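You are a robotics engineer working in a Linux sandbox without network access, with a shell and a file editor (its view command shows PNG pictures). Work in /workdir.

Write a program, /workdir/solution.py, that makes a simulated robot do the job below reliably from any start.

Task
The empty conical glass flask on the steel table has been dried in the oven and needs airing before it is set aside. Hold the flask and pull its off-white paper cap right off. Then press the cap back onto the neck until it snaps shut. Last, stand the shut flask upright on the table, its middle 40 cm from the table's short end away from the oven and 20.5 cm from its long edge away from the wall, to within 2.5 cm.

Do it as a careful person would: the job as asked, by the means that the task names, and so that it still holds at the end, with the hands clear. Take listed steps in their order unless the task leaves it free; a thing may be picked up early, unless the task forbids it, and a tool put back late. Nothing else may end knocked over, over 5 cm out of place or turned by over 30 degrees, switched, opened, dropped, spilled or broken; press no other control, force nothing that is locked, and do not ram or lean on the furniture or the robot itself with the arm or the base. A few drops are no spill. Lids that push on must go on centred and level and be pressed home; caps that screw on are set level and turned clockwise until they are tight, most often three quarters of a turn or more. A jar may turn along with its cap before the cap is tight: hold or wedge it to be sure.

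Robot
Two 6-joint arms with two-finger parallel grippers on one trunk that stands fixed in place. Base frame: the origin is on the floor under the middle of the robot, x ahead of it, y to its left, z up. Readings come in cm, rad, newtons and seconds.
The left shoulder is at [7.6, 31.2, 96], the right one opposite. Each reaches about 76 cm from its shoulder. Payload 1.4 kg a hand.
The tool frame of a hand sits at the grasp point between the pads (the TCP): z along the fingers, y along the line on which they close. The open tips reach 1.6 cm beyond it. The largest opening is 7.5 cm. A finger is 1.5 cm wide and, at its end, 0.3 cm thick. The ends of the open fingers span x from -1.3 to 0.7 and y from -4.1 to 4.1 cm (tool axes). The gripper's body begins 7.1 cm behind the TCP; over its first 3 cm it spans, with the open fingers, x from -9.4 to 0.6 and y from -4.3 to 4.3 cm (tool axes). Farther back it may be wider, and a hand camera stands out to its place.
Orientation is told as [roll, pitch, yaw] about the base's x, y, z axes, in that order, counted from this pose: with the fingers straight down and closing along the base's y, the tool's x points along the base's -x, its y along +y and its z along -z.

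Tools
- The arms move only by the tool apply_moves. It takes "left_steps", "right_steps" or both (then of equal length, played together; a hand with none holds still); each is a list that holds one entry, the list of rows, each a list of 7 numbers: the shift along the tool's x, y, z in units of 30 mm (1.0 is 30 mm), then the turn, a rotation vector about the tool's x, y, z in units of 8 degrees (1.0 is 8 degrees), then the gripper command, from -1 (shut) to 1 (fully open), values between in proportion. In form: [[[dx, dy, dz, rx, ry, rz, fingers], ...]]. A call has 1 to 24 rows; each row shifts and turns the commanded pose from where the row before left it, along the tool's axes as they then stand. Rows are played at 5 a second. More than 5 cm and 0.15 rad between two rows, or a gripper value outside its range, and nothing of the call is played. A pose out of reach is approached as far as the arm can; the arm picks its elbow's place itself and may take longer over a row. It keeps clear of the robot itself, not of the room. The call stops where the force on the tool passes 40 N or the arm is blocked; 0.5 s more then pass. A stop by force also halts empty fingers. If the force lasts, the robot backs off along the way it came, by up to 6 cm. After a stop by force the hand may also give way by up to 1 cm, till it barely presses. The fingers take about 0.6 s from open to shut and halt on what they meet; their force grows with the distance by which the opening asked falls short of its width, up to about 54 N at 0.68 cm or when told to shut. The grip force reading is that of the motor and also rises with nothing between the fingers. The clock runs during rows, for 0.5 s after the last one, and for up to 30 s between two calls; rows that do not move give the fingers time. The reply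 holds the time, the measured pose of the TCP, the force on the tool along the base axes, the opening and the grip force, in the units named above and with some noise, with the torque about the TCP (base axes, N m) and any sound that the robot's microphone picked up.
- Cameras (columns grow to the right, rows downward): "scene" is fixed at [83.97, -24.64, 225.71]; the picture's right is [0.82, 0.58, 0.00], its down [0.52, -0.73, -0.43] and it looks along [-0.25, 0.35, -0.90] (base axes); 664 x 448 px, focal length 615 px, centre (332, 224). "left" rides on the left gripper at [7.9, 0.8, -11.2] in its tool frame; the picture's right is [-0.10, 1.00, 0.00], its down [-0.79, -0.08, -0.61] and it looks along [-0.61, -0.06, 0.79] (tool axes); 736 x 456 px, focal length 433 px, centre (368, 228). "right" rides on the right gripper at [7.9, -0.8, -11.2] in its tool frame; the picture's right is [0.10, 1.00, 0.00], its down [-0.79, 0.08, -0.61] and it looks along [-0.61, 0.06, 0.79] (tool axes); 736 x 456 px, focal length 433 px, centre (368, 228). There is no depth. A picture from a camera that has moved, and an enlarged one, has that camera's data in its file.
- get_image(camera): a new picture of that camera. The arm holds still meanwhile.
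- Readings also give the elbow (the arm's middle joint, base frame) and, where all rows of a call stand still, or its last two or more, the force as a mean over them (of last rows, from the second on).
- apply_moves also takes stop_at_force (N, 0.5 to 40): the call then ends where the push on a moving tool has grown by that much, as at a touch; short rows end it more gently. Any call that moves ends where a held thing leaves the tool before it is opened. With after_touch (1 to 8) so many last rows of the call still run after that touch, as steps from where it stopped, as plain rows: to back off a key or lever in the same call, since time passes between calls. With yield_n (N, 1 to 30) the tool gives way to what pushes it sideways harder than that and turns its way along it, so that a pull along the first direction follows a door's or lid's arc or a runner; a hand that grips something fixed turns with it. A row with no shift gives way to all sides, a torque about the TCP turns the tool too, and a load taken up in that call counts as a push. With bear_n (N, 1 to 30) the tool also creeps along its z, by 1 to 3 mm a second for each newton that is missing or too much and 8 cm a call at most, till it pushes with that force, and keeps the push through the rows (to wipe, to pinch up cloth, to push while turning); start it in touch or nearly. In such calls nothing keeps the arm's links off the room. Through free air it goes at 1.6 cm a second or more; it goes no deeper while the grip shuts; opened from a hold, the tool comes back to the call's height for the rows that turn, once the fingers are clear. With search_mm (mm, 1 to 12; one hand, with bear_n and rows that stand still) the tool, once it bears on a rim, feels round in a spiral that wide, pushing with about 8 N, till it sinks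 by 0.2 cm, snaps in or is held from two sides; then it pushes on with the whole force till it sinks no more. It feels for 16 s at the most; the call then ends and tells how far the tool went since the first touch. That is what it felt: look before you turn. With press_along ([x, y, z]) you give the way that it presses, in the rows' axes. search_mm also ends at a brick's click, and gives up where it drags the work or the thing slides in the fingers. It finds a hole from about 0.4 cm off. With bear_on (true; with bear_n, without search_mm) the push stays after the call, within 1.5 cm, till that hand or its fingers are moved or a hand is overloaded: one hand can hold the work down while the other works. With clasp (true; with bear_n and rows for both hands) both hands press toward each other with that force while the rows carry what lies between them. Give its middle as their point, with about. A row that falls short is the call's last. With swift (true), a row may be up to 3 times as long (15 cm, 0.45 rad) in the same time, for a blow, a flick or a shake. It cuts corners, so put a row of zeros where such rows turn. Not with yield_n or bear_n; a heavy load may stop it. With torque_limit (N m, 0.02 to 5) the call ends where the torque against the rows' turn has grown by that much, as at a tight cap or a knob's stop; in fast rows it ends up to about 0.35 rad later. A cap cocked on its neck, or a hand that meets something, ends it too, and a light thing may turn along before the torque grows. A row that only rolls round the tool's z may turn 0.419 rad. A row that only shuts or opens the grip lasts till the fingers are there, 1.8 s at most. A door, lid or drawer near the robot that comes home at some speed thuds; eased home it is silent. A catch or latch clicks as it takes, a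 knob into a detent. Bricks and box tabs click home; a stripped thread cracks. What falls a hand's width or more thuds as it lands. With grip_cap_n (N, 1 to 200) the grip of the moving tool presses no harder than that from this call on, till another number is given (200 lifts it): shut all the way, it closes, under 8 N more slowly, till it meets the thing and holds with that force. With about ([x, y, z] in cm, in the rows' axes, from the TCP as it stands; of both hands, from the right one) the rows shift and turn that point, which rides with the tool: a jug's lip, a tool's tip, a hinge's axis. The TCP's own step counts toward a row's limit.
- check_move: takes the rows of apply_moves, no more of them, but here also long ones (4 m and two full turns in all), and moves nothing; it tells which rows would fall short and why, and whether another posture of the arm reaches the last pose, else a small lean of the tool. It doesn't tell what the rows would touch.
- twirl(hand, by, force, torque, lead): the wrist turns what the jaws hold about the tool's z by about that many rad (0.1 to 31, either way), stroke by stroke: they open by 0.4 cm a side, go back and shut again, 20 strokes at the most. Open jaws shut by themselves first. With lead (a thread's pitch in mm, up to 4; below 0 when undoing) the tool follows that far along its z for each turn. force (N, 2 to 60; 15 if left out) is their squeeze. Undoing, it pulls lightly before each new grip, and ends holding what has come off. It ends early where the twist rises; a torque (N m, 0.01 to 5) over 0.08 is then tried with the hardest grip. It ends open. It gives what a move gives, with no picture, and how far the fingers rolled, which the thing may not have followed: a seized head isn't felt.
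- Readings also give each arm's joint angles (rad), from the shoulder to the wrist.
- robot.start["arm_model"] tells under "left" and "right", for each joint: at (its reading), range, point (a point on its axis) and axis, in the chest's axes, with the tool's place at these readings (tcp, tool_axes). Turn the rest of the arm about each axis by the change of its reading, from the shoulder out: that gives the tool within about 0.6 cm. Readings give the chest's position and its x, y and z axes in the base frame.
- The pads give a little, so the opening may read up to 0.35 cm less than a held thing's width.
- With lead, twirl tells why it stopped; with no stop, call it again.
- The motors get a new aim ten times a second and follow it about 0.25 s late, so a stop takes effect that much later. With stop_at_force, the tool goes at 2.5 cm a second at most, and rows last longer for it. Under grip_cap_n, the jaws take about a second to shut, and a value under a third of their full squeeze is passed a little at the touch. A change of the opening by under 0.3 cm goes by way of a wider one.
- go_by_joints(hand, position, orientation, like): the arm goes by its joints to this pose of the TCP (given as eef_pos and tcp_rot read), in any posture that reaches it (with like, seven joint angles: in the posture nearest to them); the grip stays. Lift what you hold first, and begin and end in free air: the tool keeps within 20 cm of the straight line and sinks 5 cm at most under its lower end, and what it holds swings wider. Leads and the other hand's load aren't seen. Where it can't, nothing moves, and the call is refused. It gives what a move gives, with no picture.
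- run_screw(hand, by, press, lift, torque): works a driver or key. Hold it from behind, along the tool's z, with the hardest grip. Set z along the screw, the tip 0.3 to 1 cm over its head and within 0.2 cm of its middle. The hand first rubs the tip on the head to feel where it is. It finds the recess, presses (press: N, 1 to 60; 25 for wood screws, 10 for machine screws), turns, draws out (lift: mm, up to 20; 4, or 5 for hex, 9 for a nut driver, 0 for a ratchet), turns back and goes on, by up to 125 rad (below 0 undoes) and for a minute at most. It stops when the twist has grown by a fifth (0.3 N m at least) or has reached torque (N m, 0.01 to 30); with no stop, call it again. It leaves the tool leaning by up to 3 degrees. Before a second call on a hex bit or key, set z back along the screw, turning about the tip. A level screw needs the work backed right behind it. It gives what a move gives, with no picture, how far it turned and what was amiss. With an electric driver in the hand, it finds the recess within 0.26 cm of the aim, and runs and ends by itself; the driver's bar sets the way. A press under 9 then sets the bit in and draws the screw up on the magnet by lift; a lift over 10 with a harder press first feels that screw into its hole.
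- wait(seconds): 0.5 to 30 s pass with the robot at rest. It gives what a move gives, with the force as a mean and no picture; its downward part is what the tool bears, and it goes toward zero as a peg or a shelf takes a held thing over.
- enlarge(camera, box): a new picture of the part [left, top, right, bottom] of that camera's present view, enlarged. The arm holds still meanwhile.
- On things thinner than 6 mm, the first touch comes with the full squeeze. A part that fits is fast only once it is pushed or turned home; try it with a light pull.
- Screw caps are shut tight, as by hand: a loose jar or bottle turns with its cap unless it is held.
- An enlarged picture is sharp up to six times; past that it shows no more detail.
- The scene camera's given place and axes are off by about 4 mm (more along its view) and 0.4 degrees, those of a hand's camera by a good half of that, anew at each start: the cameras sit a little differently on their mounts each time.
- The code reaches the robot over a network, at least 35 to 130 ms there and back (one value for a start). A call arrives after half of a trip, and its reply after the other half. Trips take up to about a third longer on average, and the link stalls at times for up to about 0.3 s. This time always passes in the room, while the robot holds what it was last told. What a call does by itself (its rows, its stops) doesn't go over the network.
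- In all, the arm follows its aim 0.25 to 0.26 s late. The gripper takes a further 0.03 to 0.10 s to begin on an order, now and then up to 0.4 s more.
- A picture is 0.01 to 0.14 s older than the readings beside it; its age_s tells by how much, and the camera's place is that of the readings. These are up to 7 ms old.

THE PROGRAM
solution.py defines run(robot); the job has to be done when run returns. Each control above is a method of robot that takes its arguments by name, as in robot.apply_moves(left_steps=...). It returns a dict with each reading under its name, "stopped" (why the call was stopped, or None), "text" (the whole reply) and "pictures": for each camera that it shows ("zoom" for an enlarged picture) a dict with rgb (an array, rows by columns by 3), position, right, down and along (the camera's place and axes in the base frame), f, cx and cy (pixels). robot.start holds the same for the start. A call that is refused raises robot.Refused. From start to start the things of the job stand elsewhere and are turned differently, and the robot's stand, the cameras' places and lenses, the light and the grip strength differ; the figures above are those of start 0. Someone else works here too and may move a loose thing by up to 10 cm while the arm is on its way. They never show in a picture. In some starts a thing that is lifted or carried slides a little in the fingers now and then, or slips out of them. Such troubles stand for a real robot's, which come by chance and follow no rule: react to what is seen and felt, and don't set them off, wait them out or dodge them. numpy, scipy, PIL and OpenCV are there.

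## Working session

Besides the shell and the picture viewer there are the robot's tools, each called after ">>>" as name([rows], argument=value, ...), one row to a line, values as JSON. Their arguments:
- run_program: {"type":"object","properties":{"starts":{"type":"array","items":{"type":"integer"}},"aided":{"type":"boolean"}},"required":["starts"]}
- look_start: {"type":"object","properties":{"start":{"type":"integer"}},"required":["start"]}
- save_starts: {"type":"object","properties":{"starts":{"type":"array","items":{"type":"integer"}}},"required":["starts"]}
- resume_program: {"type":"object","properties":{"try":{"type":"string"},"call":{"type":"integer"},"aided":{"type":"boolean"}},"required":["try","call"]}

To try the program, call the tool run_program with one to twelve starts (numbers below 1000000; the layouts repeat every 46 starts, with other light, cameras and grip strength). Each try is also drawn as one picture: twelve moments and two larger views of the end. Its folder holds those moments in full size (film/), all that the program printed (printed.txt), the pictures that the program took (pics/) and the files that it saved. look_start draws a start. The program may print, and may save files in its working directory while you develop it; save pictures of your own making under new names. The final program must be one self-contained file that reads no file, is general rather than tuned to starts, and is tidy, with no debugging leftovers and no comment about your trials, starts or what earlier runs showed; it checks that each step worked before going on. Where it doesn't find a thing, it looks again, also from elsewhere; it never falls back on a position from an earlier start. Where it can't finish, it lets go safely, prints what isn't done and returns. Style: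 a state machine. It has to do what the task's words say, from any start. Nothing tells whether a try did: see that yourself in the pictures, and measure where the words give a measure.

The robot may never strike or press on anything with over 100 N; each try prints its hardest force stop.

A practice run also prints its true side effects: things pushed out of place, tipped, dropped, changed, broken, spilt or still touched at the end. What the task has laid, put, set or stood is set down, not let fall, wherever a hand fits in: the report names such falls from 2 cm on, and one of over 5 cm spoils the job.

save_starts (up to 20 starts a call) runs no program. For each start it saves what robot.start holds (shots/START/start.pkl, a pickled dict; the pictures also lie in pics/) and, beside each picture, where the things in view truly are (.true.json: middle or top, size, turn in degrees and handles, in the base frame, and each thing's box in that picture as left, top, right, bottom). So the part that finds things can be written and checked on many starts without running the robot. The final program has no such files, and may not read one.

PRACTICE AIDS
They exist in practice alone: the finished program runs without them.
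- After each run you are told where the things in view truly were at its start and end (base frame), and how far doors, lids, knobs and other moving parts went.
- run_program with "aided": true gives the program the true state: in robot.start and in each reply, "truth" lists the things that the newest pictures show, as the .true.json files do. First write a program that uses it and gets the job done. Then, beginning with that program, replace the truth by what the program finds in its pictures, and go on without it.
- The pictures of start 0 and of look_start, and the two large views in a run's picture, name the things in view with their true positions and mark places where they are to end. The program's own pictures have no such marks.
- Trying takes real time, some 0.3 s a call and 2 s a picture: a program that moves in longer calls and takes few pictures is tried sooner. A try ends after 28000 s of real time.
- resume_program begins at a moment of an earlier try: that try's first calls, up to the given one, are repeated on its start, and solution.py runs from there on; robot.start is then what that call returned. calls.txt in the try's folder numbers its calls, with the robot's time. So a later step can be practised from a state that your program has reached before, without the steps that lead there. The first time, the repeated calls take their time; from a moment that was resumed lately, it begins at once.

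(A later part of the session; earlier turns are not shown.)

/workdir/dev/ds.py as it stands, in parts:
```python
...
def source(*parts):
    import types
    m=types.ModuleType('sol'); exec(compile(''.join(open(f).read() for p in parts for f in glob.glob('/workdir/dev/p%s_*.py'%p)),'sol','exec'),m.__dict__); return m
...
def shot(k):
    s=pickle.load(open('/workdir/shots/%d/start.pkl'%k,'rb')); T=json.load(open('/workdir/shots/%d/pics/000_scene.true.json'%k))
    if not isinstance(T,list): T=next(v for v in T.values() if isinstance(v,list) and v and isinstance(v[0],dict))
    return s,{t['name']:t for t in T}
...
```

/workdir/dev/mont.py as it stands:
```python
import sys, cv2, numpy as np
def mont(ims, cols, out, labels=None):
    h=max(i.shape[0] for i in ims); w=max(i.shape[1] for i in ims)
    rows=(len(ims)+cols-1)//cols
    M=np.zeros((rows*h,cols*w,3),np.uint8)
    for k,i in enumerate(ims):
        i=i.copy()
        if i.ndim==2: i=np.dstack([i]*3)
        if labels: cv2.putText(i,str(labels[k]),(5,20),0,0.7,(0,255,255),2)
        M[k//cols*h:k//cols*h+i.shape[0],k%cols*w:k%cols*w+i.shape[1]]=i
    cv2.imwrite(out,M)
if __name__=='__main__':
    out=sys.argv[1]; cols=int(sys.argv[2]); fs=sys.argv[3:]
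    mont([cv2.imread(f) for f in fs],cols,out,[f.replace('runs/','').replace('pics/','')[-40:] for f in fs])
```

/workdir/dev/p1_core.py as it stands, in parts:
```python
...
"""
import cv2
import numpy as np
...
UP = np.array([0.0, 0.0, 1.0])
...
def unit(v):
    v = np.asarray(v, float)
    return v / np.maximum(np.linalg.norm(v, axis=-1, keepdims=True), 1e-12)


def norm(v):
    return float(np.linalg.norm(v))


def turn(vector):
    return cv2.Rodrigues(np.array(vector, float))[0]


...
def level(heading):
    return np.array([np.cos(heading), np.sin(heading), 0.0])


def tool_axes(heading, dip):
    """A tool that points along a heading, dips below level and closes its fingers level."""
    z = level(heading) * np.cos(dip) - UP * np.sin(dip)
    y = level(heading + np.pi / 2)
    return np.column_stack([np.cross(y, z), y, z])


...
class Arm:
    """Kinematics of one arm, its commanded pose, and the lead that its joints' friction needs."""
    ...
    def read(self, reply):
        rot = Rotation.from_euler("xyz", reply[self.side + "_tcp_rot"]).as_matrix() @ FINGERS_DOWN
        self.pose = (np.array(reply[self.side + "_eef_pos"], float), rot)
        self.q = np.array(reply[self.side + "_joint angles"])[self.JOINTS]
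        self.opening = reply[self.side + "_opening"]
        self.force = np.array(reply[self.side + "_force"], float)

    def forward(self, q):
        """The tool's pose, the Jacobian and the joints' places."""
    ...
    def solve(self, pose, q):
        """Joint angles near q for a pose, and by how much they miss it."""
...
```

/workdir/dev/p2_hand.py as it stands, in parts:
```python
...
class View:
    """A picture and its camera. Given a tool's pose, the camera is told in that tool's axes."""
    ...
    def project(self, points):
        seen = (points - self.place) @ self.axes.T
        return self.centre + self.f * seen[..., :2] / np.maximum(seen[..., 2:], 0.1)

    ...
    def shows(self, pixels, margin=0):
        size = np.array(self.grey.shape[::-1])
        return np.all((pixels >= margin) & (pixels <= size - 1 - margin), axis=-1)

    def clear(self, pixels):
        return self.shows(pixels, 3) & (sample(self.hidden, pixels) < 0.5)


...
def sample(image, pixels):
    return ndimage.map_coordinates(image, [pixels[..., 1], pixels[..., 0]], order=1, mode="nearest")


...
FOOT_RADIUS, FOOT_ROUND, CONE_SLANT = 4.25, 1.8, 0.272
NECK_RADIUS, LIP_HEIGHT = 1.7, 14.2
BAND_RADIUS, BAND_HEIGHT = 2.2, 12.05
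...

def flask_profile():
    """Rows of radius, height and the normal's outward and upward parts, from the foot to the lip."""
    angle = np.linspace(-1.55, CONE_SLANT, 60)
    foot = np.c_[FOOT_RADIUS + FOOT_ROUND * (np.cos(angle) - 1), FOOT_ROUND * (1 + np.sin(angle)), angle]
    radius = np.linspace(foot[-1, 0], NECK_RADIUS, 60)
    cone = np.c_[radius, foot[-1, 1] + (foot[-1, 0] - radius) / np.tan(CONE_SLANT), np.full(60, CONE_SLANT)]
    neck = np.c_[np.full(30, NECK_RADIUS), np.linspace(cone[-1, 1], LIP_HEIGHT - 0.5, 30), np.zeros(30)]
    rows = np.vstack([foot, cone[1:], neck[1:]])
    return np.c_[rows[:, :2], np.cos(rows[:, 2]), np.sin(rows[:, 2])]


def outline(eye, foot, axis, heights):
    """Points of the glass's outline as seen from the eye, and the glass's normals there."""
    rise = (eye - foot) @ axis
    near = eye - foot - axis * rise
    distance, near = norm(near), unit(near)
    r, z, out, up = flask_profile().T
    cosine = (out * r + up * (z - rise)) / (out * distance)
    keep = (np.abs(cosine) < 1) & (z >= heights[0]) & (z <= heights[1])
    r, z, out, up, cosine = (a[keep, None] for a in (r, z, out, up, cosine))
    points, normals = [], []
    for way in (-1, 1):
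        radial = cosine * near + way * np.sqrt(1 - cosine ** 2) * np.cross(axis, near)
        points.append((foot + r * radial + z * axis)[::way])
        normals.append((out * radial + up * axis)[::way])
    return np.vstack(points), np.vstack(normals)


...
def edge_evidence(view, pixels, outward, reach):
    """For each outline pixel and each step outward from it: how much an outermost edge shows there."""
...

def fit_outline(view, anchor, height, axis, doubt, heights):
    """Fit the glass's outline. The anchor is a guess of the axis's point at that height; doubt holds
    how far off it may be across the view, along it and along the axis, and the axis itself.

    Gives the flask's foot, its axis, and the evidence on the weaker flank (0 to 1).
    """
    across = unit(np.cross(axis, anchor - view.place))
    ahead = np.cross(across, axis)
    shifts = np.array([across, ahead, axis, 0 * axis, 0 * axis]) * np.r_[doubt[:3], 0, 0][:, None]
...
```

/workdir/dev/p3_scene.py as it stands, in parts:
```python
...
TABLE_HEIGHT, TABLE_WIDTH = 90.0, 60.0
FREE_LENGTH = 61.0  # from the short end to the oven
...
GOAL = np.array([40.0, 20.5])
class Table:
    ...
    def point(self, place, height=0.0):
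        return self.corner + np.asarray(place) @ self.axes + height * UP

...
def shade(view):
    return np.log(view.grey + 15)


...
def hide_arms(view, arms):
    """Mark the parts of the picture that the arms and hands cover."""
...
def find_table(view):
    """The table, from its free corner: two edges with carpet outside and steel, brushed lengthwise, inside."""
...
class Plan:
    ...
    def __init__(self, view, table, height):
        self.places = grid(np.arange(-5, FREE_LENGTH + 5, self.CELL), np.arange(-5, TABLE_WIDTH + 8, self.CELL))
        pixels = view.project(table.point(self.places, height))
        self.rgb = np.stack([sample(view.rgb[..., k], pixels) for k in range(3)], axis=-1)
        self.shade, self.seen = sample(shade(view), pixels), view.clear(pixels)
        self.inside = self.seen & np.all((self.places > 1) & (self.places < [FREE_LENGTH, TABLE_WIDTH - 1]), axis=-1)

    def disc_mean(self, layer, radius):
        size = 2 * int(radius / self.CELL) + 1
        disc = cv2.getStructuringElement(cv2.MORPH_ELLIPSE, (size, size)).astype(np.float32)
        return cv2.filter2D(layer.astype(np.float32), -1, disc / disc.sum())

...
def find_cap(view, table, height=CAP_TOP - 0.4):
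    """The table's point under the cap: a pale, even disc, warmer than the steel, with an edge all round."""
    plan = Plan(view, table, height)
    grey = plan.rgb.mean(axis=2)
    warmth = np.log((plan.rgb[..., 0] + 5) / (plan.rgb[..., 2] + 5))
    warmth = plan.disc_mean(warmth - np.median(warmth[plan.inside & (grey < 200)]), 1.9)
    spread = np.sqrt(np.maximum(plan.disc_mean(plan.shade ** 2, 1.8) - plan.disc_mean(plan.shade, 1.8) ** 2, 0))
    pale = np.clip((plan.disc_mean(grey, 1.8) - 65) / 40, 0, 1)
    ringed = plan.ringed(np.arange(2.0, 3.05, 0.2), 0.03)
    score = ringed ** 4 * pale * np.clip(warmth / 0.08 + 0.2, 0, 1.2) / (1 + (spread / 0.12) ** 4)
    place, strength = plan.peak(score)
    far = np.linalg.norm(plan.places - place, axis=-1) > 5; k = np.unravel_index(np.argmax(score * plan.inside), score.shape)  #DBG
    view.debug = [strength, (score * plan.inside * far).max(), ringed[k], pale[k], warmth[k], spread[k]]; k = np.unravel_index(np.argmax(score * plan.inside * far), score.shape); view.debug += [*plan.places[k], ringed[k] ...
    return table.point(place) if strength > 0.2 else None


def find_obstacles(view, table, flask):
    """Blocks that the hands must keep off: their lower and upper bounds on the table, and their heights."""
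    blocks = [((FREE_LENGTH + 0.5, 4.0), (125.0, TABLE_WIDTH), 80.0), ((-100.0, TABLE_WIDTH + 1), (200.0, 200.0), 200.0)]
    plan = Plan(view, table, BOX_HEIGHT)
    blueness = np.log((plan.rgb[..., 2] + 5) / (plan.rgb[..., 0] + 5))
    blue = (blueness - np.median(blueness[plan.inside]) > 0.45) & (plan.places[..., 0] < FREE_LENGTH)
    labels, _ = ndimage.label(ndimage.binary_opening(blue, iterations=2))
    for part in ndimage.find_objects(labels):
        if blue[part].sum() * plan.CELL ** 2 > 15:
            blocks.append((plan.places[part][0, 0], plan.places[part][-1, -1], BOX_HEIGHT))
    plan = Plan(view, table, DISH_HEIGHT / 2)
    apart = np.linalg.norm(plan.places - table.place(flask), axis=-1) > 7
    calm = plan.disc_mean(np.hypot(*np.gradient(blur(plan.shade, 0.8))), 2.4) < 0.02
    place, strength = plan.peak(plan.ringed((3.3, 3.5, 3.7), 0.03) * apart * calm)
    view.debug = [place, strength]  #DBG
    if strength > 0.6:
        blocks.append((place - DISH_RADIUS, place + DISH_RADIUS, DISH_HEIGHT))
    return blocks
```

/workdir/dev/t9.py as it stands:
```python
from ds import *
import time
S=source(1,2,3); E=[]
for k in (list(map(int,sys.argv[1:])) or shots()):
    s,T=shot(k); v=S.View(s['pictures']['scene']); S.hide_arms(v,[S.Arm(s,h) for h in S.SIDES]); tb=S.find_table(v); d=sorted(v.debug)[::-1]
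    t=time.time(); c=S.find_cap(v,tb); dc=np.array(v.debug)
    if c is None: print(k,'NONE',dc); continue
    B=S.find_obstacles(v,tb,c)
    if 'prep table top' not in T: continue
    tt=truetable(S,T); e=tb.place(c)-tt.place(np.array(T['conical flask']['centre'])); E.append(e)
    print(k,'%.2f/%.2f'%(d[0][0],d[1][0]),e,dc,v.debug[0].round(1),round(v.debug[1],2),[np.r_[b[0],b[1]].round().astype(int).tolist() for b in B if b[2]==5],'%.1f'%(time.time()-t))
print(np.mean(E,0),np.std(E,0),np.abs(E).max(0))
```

View /workdir/dev/m1.png

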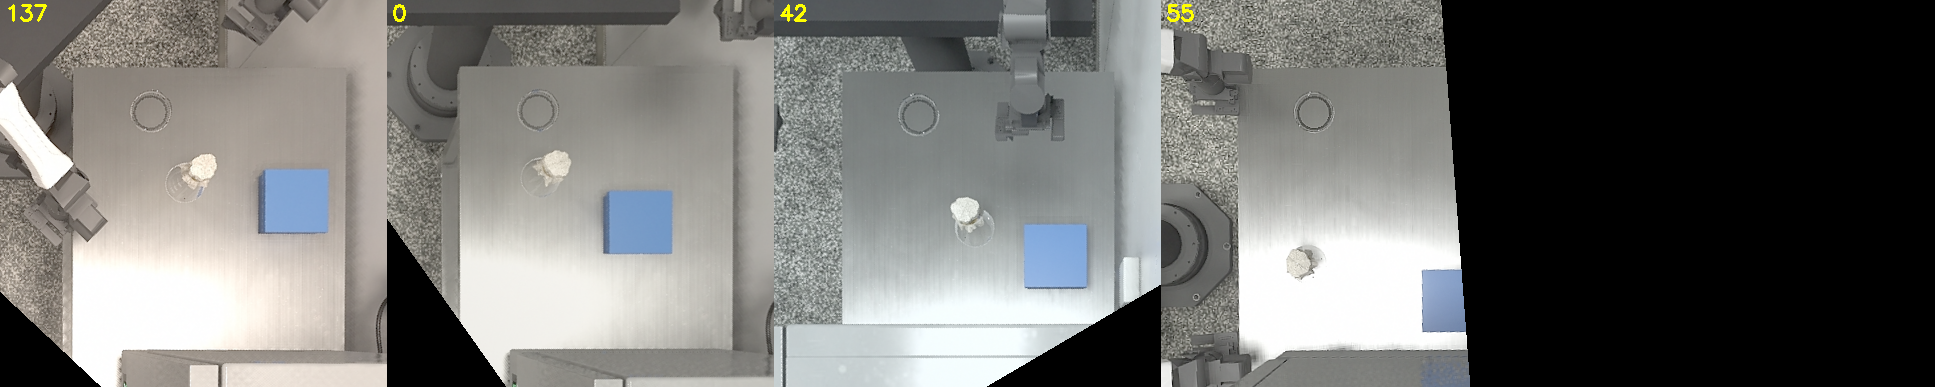

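```bash
cd /workdir; python3 - <<'E'
s=open('dev/p3_scene.py').read()
s=s.replace("    pale = np.clip((plan.disc_mean(grey, 1.8) - 65) / 40, 0, 1)\n","    pale = np.interp(plan.disc_mean(grey, 1.8), (60, 110, 200, 240), (0, 0.7, 1.1, 1.8))\n").replace("3.05, 0.2), 0.03)","3.05, 0.2), 0.04)")
s=s.replace("& (plan.places[..., 0] < FREE_LENGTH)","& plan.shown & (plan.places[..., 0] < FREE_LENGTH)").replace("self.shade, self.seen = sample(shade(view), pixels), view.clear(pixels)","self.shade, self.shown, self.seen = sample(shade(view), pixels), view.shows(pixels), view.clear(pixels)")
open('dev/p3_scene.py','w').write(s)
s=open('dev/p2_hand.py').read()
i=s.index('def fit_outline')
s=s[:i]+'''def fit_outline(view, band, axis):
    """Fit the glass's outline under a band. Gives the band's middle and the flask's axis as the glass
    tells them, and the evidence on the weaker flank (0 to 1)."""
    across = unit(np.cross(axis, band - view.place))
    shifts = np.array([0.1 * across, 0.03 * (band - view.place), 0.12 * axis, 0 * axis, 0 * axis])
    spins = np.array([0 * axis, 0 * axis, 0 * axis, 0.03 * across, 0.07 * np.cross(across, axis)])
    chance = np.random.default_rng(0)
    state, evidence = np.zeros(5), 0.0
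    for spread, reach in ((1.2, 90), (0.5, 50), (0.15, 20)):
        middle, leaned = band + state @ shifts, turn(state @ spins) @ axis
        points, normals = outline(view.place, middle - BAND_HEIGHT * leaned, leaned)
        pixels = view.project(points)
        if view.shows(pixels).sum() < 20:
            return band, axis, 0.0
        outward = unit(normals @ view.axes[:2].T)
        motions = shifts[:, None] + np.cross(spins[:, None], points - middle)
        effect = ((view.project(points + 0.01 * motions) - pixels) * outward).sum(axis=2) * 100
        table = edge_evidence(view, pixels, outward, reach)
        tries = np.vstack([np.zeros(5), chance.normal(0, spread, (6000, 5))])
        for round_ in range(7):
            columns = np.clip(np.rint(2 * (tries @ effect + reach)).astype(int), 0, table.shape[1] - 1)
            found = table[np.arange(len(table)), columns]
            order = np.argsort(1.5 * ((state + tries) ** 2).sum(axis=1) - found.sum(axis=1))[:40]
            best, found = tries[order], found[order[0]]
            jumps = chance.normal(0, spread * 0.3 * 0.65 ** round_, (40, 40, 5)) * chance.random((40, 40, 1))
            tries = np.vstack([best, (best + jumps).reshape(-1, 5)])
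        state = state + best[0]
        flanks = [view.shows(pixels, 3) & (way * normals @ across > 0) for way in (-1, 1)]
        evidence = min(found[flank].sum() / max(flank.sum(), 15) for flank in flanks)
    return band + state @ shifts, turn(state @ spins) @ axis, float(evidence)
'''
s=s.replace('''def outline(eye, foot, axis, heights):''','def outline(eye, foot, axis):').replace("(np.abs(cosine) < 1) & (z >= heights[0]) & (z <= heights[1])","np.abs(cosine) < 1")
a=s.index('def flask_profile'); b=s.index('def outline')
s=s[:a]+'''def flask_profile():
    """Rows of radius, height and the normal's outward and upward parts, from the foot to the cap's skirt."""
    angle = np.linspace(-1.55, CONE_SLANT, 60)
    foot = np.c_[FOOT_RADIUS + FOOT_ROUND * (np.cos(angle) - 1), FOOT_ROUND * (1 + np.sin(angle)), angle]
    rise = np.linspace(0.1, SKIRT_HEIGHT - foot[-1, 1], 45)
    rows = np.vstack([foot, foot[-1] + np.outer(rise, (-np.tan(CONE_SLANT), 1, 0))])
    return np.c_[rows[:, :2], np.cos(rows[:, 2]), np.sin(rows[:, 2])]


'''+s[b:]
s=s.replace("NECK_RADIUS, LIP_HEIGHT = 1.7, 14.2","SKIRT_HEIGHT, LIP_HEIGHT = 8.5, 14.2")
open('dev/p2_hand.py','w').write(s)
E
python3 dev/t9.py | sed 's/  */ /g; s/\[ /[/g' | awk '{print $1,$5,$6}' | tr -d '[' | sort -k2 -n | head -8;  python3 dev/t9.py 0 1 35 36 40 42 58 137| sed 's/  */ /g; s/\[ /[/g' | awk '{print $1,$5,$6}' | tr '\n' ' '
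cat > dev/p4_plan.py <<'E'

# ---------------------------------------------------------------- planning

Grip = namedtuple("Grip", "heading dip height short roll", defaults=(0.0,))
Carry = namedtuple("Carry", "strain arm grip target heading bow")
Work = namedtuple("Work", "strain holder hold puller pull")

# Ways to grip the cone (dip, height, how far short of the axis), and what each costs: the flatter
# ones reach farther, but bring the hand's camera nearer to the table.
CONE_GRIPS = (((0.35, 7.5, 0.6), 0.0), ((0.26, 8.1, 0.6), 0.8), ((0.19, 8.6, 0.8), 3.0))
CAP_GRIP = (0.17, 13.8, 0.3)
CARRY_LIFT, CLEAR_LIFT = 1.4, 5.8
HOPELESS = 60.0


def inward(arm):
    """The sign of the headings that lead from this arm's side toward the middle."""
    return -1.0 if arm.side == "left" else 1.0


def straight_heading(arm, point):
    return np.arctan2(*(point - arm.points[0])[1::-1])


def rest_pose(arm, spread=0.0):
    place = np.array([33.0 - spread, -inward(arm) * (31.0 + 0.6 * spread), TABLE_HEIGHT + 21.0])
    return place, tool_axes(inward(arm) * (0.55 - 0.05 * spread), 0.6)


def grip_pose(foot, grip, back=0.0, rise=0.0):
    """The tool's pose for a grip on the flask with this foot, or some way back and up from it."""
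    roll = turn(level(grip.heading) * grip.roll)
    offset = UP * (grip.height - BAND_HEIGHT) - level(grip.heading) * (grip.short + back)
    return foot + UP * (BAND_HEIGHT + rise) + roll @ offset, roll @ tool_axes(grip.heading, grip.dip)


def approach(arm, foot, grip):
    """The poses from which a hand looks at the flask on its way in, and last the grip's own."""
    slant = (grip.heading + straight_heading(arm, foot)) / 2
    return [grip_pose(foot, grip._replace(heading=slant, dip=0.6, height=13.5), 15.0),
            grip_pose(foot, grip._replace(dip=0.45, height=9.2), 8.5),
            grip_pose(foot, grip, 4.5, 0.2),
            grip_pose(foot, grip)]


def carry_path(foot, grip, target, heading, bow):
    """The flask's feet and the hand's grips along a carry that bows out sideways by so much."""
    aside = unit(np.cross(UP, target - foot)) * bow
    return [(foot + (target - foot) * share + aside * np.sin(np.pi * share),
             grip._replace(heading=grip.heading + (heading - grip.heading) * share)) for share in np.linspace(0, 1, 9)]


class Planner:
    """Chooses hands, grips and places by their strain: how near they come to joints' ends and to things."""

    def __init__(self, arms, table, blocks):
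        self.arms, self.table, self.blocks = arms, table, blocks

    def crowding(self, centres, radii):
        places, heights = self.table.place(centres), centres[:, 2] - TABLE_HEIGHT
        gaps = [np.hypot(np.linalg.norm(places - np.clip(places, low, high), axis=1), np.maximum(heights - top, 0))
                for low, high, top in self.blocks]
        return 12.0 * np.exp(-1.5 * np.min(gaps - radii))

    def strain(self, arm, poses):
        balls = np.array([[7.9, -0.8 * inward(arm), -11.2, 1.8], [0, 4, 1, 1], [0, -4, 1, 1],
                          [-4, 6, -11, 3.5], [-4, -6, -11, 3.5]])
        q, worst = np.array([0.2, 0.5, 1.5, 0.0, 1.2, 0.0]), np.zeros(4)
        for pose in poses:
            q, miss = arm.solve(pose, q)
            if miss > 0.05:
                return np.inf
            room = np.array([q[2] - 0.24, np.pi / 2 - abs(q[4] - np.pi / 2), min(*(q - arm.low), *(arm.high - q))])
            centres = np.vstack([pose[0] + balls[:, :3] @ pose[1].T, arm.forward(q)[2][2:]])
            crowding = self.crowding(centres, np.r_[balls[:, 3], np.full(4, 4.5)])
            worst = np.maximum(worst, np.r_[((0.5, 0.22, 0.1) / np.maximum(room, 1e-3)) ** 2, crowding])
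        return worst.sum()

    def carry(self, foot, target, held=None):
        """The easiest way to carry the flask to a target; held is the arm and grip that have it already."""
        options = []
        for arm in [held[0]] if held else self.arms:
            for shape, cost in [(held[1][1:], 0.0)] if held else CONE_GRIPS:
                def graded(point, first):
                    headings = straight_heading(arm, point) + inward(arm) * np.radians(np.arange(-36, 61, 12))
                    grips = [Grip(heading, *shape) for heading in headings]
                    return [(self.strain(arm, approach(arm, point, grip)[first:][::-1]), grip) for grip in grips]

                ends = graded(target, 1)
                for before, grip in [(0.0, held[1])] if held else graded(foot, 0):
                    options += [Carry(cost + before + after + 0.2 * abs(end.heading - grip.heading) + abs(bow) / 12,
                                      arm, grip, target, end.heading, bow) for after, end in ends for bow in (0, 6, -6)]
        best = None
        for option in sorted(options, key=lambda option: option.strain)[:80]:
            if option.strain >= (best.strain if best else HOPELESS):
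                break
            path = carry_path(foot, *option[2:])
            poses = [grip_pose(*step, rise=CARRY_LIFT) for step in path]
            bulges = np.array([step[0] + 2.0 * UP for step in path[1:-1]])
            strain = option.strain + self.strain(option.arm, poses) + self.crowding(bulges, np.array(FOOT_RADIUS))
            if strain < (best.strain if best else HOPELESS):
                best = option._replace(strain=strain)
        return best

    def work(self, foot):
        """The easiest way for the hands to face each other across the flask: one on the cone, one on the cap."""
        options = []
        for holder, puller in (self.arms, self.arms[::-1]):
            angles = np.radians(np.arange(72, 105, 4))
            holds = [Grip(inward(holder) * angle, *CONE_GRIPS[0][0]) for angle in angles]
            pulls = [Grip(inward(puller) * angle, *CAP_GRIP) for angle in angles]
            holding = [self.strain(holder, approach(holder, foot, grip)[::-1]) for grip in holds]
            pulling = [self.strain(puller, [grip_pose(foot, grip, rise=CLEAR_LIFT + 1), *approach(puller, foot, grip)])
                       for grip in pulls]
            onward = norm(self.table.point(GOAL) - holder.points[0]) / 20
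            for (first, hold), (second, pull) in product(zip(holding, holds), zip(pulling, pulls)):
                askew = ((abs(hold.heading - pull.heading) - np.pi) / 0.16) ** 2
                options.append((onward, Work(0.5 * first + second + askew, holder, hold, puller, pull)))
        return min(options, key=lambda option: option[0] + option[1].strain)[1]

    def work_place(self):
        """The free spot of the table, well inside its edges, where both hands work most easily."""
        spots = [np.array([x, y, TABLE_HEIGHT]) for x in np.arange(50, 63, 0.5) for y in np.arange(-8, 8.1, 1.0)]
        spots = [spot for spot in spots if self.table.place(spot).min() > FOOT_RADIUS + 1.2
                 and self.crowding(spot[None], np.array(FOOT_RADIUS)) < 0.5]
        spots.sort(key=lambda spot: spot[0] + 0.04 * spot[1] ** 2)
        return min(spots[:40:8], key=lambda spot: self.work(spot).strain, default=None)
E
sed -i 's/^import cv2$/from collections import namedtuple\nfrom itertools import product\n\nimport cv2/' dev/p1_core.py
cat > dev/t10.py <<'E'
from ds import *
import time
S=source(1,2,3,4); D=np.degrees
def c2s(c): return 'NONE' if c is None else '%s %.1f h%d>%d dip%d bow%d'%(c.arm.side[0],c.strain,D(c.grip.heading),D(c.heading),D(c.grip.dip),c.bow)
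for k in (list(map(int,sys.argv[1:])) or range(46)):
    s,T=shot(k); v=S.View(s['pictures']['scene']); A=[S.Arm(s,h) for h in S.SIDES]; S.hide_arms(v,A); tb=S.find_table(v)
    c=S.find_cap(v,tb); P=S.Planner(A,tb,S.find_obstacles(v,tb,c)); t=time.time()
    w0=P.work(c); wp=P.work_place(); w=P.work(wp); t1=time.time()-t
    g=tb.point(S.GOAL)
    print(k,c[:2].round(),'%.1f'%w0.strain,'| wp',wp[:2],'%.1f %s %d %d'%(w.strain,w.holder.side[0],D(w.hold.heading),D(w.pull.heading)),'| fetch',c2s(P.carry(c,wp)),'| held',c2s(P.carry(wp,g,(w.holder,w.hold))),'| free',c2s(P.carry(wp,g)),'%.1f %.1f'%(t1,time.time()-t),flush=True)
if 1:
    for a in A:
        for sp in(0,8): print(a.solve(S.rest_pose(a,sp),np.array([0.2, 0.5, 1.5, 0.0, 1.2, 0.0])))
E
python3 dev/t10.py 0 1 3 10 11 13 14 22 24 29 35 38 45
```

```text
102 ] 1.12
124 ] 0.87
148 ] 0.88
22 ] 0.89
44 ] 0.87
55 ] 0.84
99 ] 0.84
0.12 0.63 0.84]
0 [1.1 0.23 1 [1.33 0.19 35 [1.19 0.22 36 [1.05 0.24 40 [1.42 0.28 42 [1.38 0.27 58 [1.15 0.19 137 [0.81 0.33 [0.01 [0.28 0.62] 0 [54. 11.] 3.6 | wp [50.  0.] 1.2 l -92 84 | fetch r 0.7 h51>46 dip20 bow0 | held l 1.1 h-92>-14 dip20 bow0 | free l 1.4 h-82>-14 dip20 bow0 1.7 3.1
1 [56. 20.] 18.3 | wp [50.5  2. ] 1.2 l -92 84 | fetch l 1.1 h-35>-80 dip20 bow0 | held l 1.0 h-92>-26 dip20 bow0 | free l 1.2 h-80>-26 dip20 bow0 1.6 2.9
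3 [55.  3.] 2.8 | wp [51.5 -5. ] 1.3 r 88 -88 | fetch r 0.8 h58>52 dip20 bow0 | held NONE | free l 1.5 h-73>-21 dip20 bow0 1.7 3.2
10 [70.  8.] inf | wp [54.5  2. ] 2.3 l -88 84 | fetch l 0.9 h-18>-18 dip20 bow0 | held l 2.8 h-88>-29 dip20 bow0 | free r 0.7 h21>21 dip20 bow0 1.9 3.5
11 [54. -2.] 1.8 | wp [50.  5.] 1.2 l -88 88 | fetch l 0.8 h-58>-53 dip20 bow0 | held l 1.5 h-88>-10 dip20 bow0 | free l 1.1 h-29>-10 dip20 bow0 1.7 3.1
13 [60. -7.] 6.7 | wp [50. -6.] 1.2 r 88 -88 | fetch r 0.6 h23>28 dip20 bow0 | held NONE | free l 5.5 h-3>-5 dip14 bow-6 1.8 3.7
14 [63.  7.] 16.9 | wp [52. -7.] 1.4 r 88 -88 | fetch r 1.5 h45>38 dip20 bow6 | held r 1.0 h88>22 dip20 bow0 | free r 0.5 h14>10 dip20 bow0 1.8 4.0
22 [61. 21.] inf | wp [50. -2.] 1.2 l -96 80 | fetch l 1.4 h-32>-84 dip20 bow0 | held l 1.2 h-96>-29 dip20 bow0 | free l 1.5 h-84>-17 dip20 bow0 1.8 3.4
24 [ 62. -24.] inf | wp [53. -5.] 1.5 r 88 -88 | fetch r 0.5 h-5>16 dip20 bow0 | held r 1.0 h88>25 dip20 bow0 | free r 0.5 h16>13 dip20 bow0 1.7 3.2
29 [76. -4.] inf | wp [60.5  2. ] 55.1 r 72 -80 | fetch r 8.3 h8>18 dip10 bow0 | held NONE | free l 5.7 h-27>-23 dip10 bow0 2.0 4.3
35 [43. 21.] 2.5 | wp [50.5  2. ] 1.2 l -92 84 | fetch l 5.4 h-38>-80 dip20 bow6 | held l 1.1 h-92>-26 dip20 bow0 | free l 1.3 h-80>-26 dip20 bow0 1.5 3.4
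38 [ 69. -16.] inf | wp [60.  2.] 33.0 r 72 -80 | fetch r 5.7 h-23>18 dip14 bow0 | held NONE | free r 5.0 h30>23 dip10 bow0 1.9 4.4
45 [58. -7.] 4.8 | wp [51. -8.] 1.3 r 88 -88 | fetch r 0.5 h24>26 dip20 bow0 | held r 1.0 h88>34 dip20 bow0 | free r 0.5 h14>10 dip20 bow0 1.8 3.5
(array([-0.38, -0.45,  1.86,  1.01,  0.85, -0.64]), 3.903002231052603e-06)
(array([-0.76, -0.72,  1.96,  1.17,  0.86, -0.63]), 0.0015226715960809788)
(array([-0.38, -0.45,  1.86,  1.01,  0.85, -0.64]), 3.932598526022071e-06)
(array([-0.76, -0.72,  1.96,  1.17,  0.86, -0.63]), 0.00153741783701501)
```

```bash
cd /workdir; python3 - <<'E'
import sys; sys.path.insert(0,'dev')
from ds import *
S=source(1)
s,T=shot(29); a=S.Arm(s,'left')
for dip,z in((20,97.5),(15,98.1),(10,110),(5,110),(0,110)):
  print('dip',dip,'z',z)
  for x in (57,58.5,60):
    for y in(-3,0,3):
      o=[]
      for h in (74,78,82,86,90):
        q,e=a.solve((np.array([x,y,z]),S.tool_axes(-np.radians(h),np.radians(dip))),np.array([.3,.6,1.3,.4,.5,-.6])); o.append('%d:%.2f/%.2f'%(h,q[2],q[4]) if e<.1 else '%d:  ---    '%h)
      if y==0 or x==58.5: print(x,y,' '.join(o))
print('near station')
for dip,z,back in((26,99.2,8.5),(22,98.5,8),(20,98,7)):
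  for x in (57,58.5,60):
      o=[]
      for h in (74,78,82,86,90):
        q,e=a.solve((np.array([x,0,z])-back*S.level(-np.radians(h)),S.tool_axes(-np.radians(h),np.radians(dip))),np.array([.3,.6,1.3,.4,.5,-.6])); o.append('%d:%.2f/%.2f'%(h,q[2],q[4]) if e<.1 else '%d:  ---    '%h)
      print(dip,x,' '.join(o))
E
```

```text
dip 20 z 97.5
57 0 74:1.31/0.70 78:1.23/0.63 82:1.12/0.57 86:0.98/0.51 90:0.78/0.46
58.5 -3 74:1.14/0.73 78:1.04/0.67 82:0.91/0.60 86:0.73/0.54 90:0.34/0.49
58.5 0 74:1.21/0.69 78:1.11/0.62 82:0.98/0.56 86:0.81/0.50 90:0.50/0.45
58.5 3 74:1.25/0.64 78:1.15/0.58 82:1.02/0.52 86:0.84/0.47 90:0.52/0.42
60 0 74:1.08/0.68 78:0.97/0.61 82:0.81/0.55 86:0.55/0.50 90:  ---    
dip 15 z 98.1
57 0 74:1.41/0.65 78:1.33/0.58 82:1.23/0.51 86:1.11/0.44 90:0.95/0.39
58.5 -3 74:1.25/0.69 78:1.16/0.62 82:1.05/0.55 86:0.91/0.48 90:0.71/0.42
58.5 0 74:1.31/0.64 78:1.22/0.57 82:1.11/0.50 86:0.97/0.44 90:0.76/0.38
58.5 3 74:1.36/0.59 78:1.26/0.52 82:1.15/0.46 86:0.99/0.40 90:0.76/0.34
60 0 74:1.20/0.63 78:1.10/0.56 82:0.97/0.49 86:0.79/0.43 90:0.44/0.38
dip 10 z 110
57 0 74:1.15/0.61 78:1.05/0.54 82:0.93/0.46 86:0.76/0.39 90:0.41/0.32
58.5 -3 74:0.95/0.66 78:0.84/0.58 82:0.67/0.50 86:0.24/0.43 90:  ---    
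58.5 0 74:1.03/0.60 78:0.92/0.53 82:0.77/0.45 86:0.50/0.38 90:  ---    
58.5 3 74:1.08/0.55 78:0.97/0.47 82:0.82/0.40 86:0.55/0.34 90:  ---    
60 0 74:0.89/0.60 78:0.75/0.52 82:0.51/0.45 86:  ---     90:  ---    
dip 5 z 110
57 0 74:1.29/0.59 78:1.21/0.51 82:1.12/0.43 86:1.01/0.35 90:0.86/0.28
58.5 -3 74:1.12/0.63 78:1.03/0.55 82:0.92/0.47 86:0.78/0.40 90:0.56/0.32
58.5 0 74:1.19/0.58 78:1.10/0.50 82:1.00/0.42 86:0.86/0.34 90:0.66/0.27
58.5 3 74:1.24/0.52 78:1.15/0.44 82:1.05/0.36 86:0.91/0.29 90:0.70/0.22
60 0 74:1.07/0.57 78:0.97/0.49 82:0.84/0.41 86:0.66/0.34 90:  ---    
dip 0 z 110
57 0 74:1.40/0.57 78:1.33/0.49 82:1.26/0.41 86:1.18/0.33 90:1.09/0.26
58.5 -3 74:1.24/0.62 78:1.16/0.54 82:1.08/0.46 86:0.98/0.38 90:0.86/0.30
58.5 0 74:1.30/0.56 78:1.23/0.48 82:1.15/0.40 86:1.06/0.33 90:0.95/0.25
58.5 3 74:1.35/0.51 78:1.28/0.42 82:1.20/0.35 86:1.11/0.27 90:1.01/0.20
60 0 74:1.20/0.56 78:1.12/0.47 82:1.02/0.40 86:0.91/0.32 90:0.78/0.24
near station
26 57 74:1.36/0.65 78:1.22/0.60 82:1.04/0.55 86:0.79/0.51 90:  ---    
26 58.5 74:1.26/0.65 78:1.10/0.59 82:0.89/0.55 86:0.52/0.51 90:  ---    
26 60 74:1.15/0.64 78:0.96/0.59 82:0.69/0.54 86:  ---     90:  ---    
22 57 74:1.47/0.60 78:1.33/0.54 82:1.17/0.49 86:0.94/0.45 90:0.57/0.41
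22 58.5 74:1.37/0.60 78:1.22/0.54 82:1.04/0.49 86:0.76/0.45 90:  ---    
22 60 74:1.26/0.59 78:1.10/0.54 82:0.88/0.48 86:0.46/0.44 90:  ---    
20 57 74:1.50/0.59 78:1.38/0.53 82:1.23/0.47 86:1.02/0.43 90:0.72/0.39
20 58.5 74:1.41/0.59 78:1.27/0.53 82:1.10/0.47 86:0.86/0.42 90:0.24/0.39
20 60 74:1.30/0.58 78:1.16/0.52 82:0.96/0.47 86:0.64/0.42 90:  ---    
```

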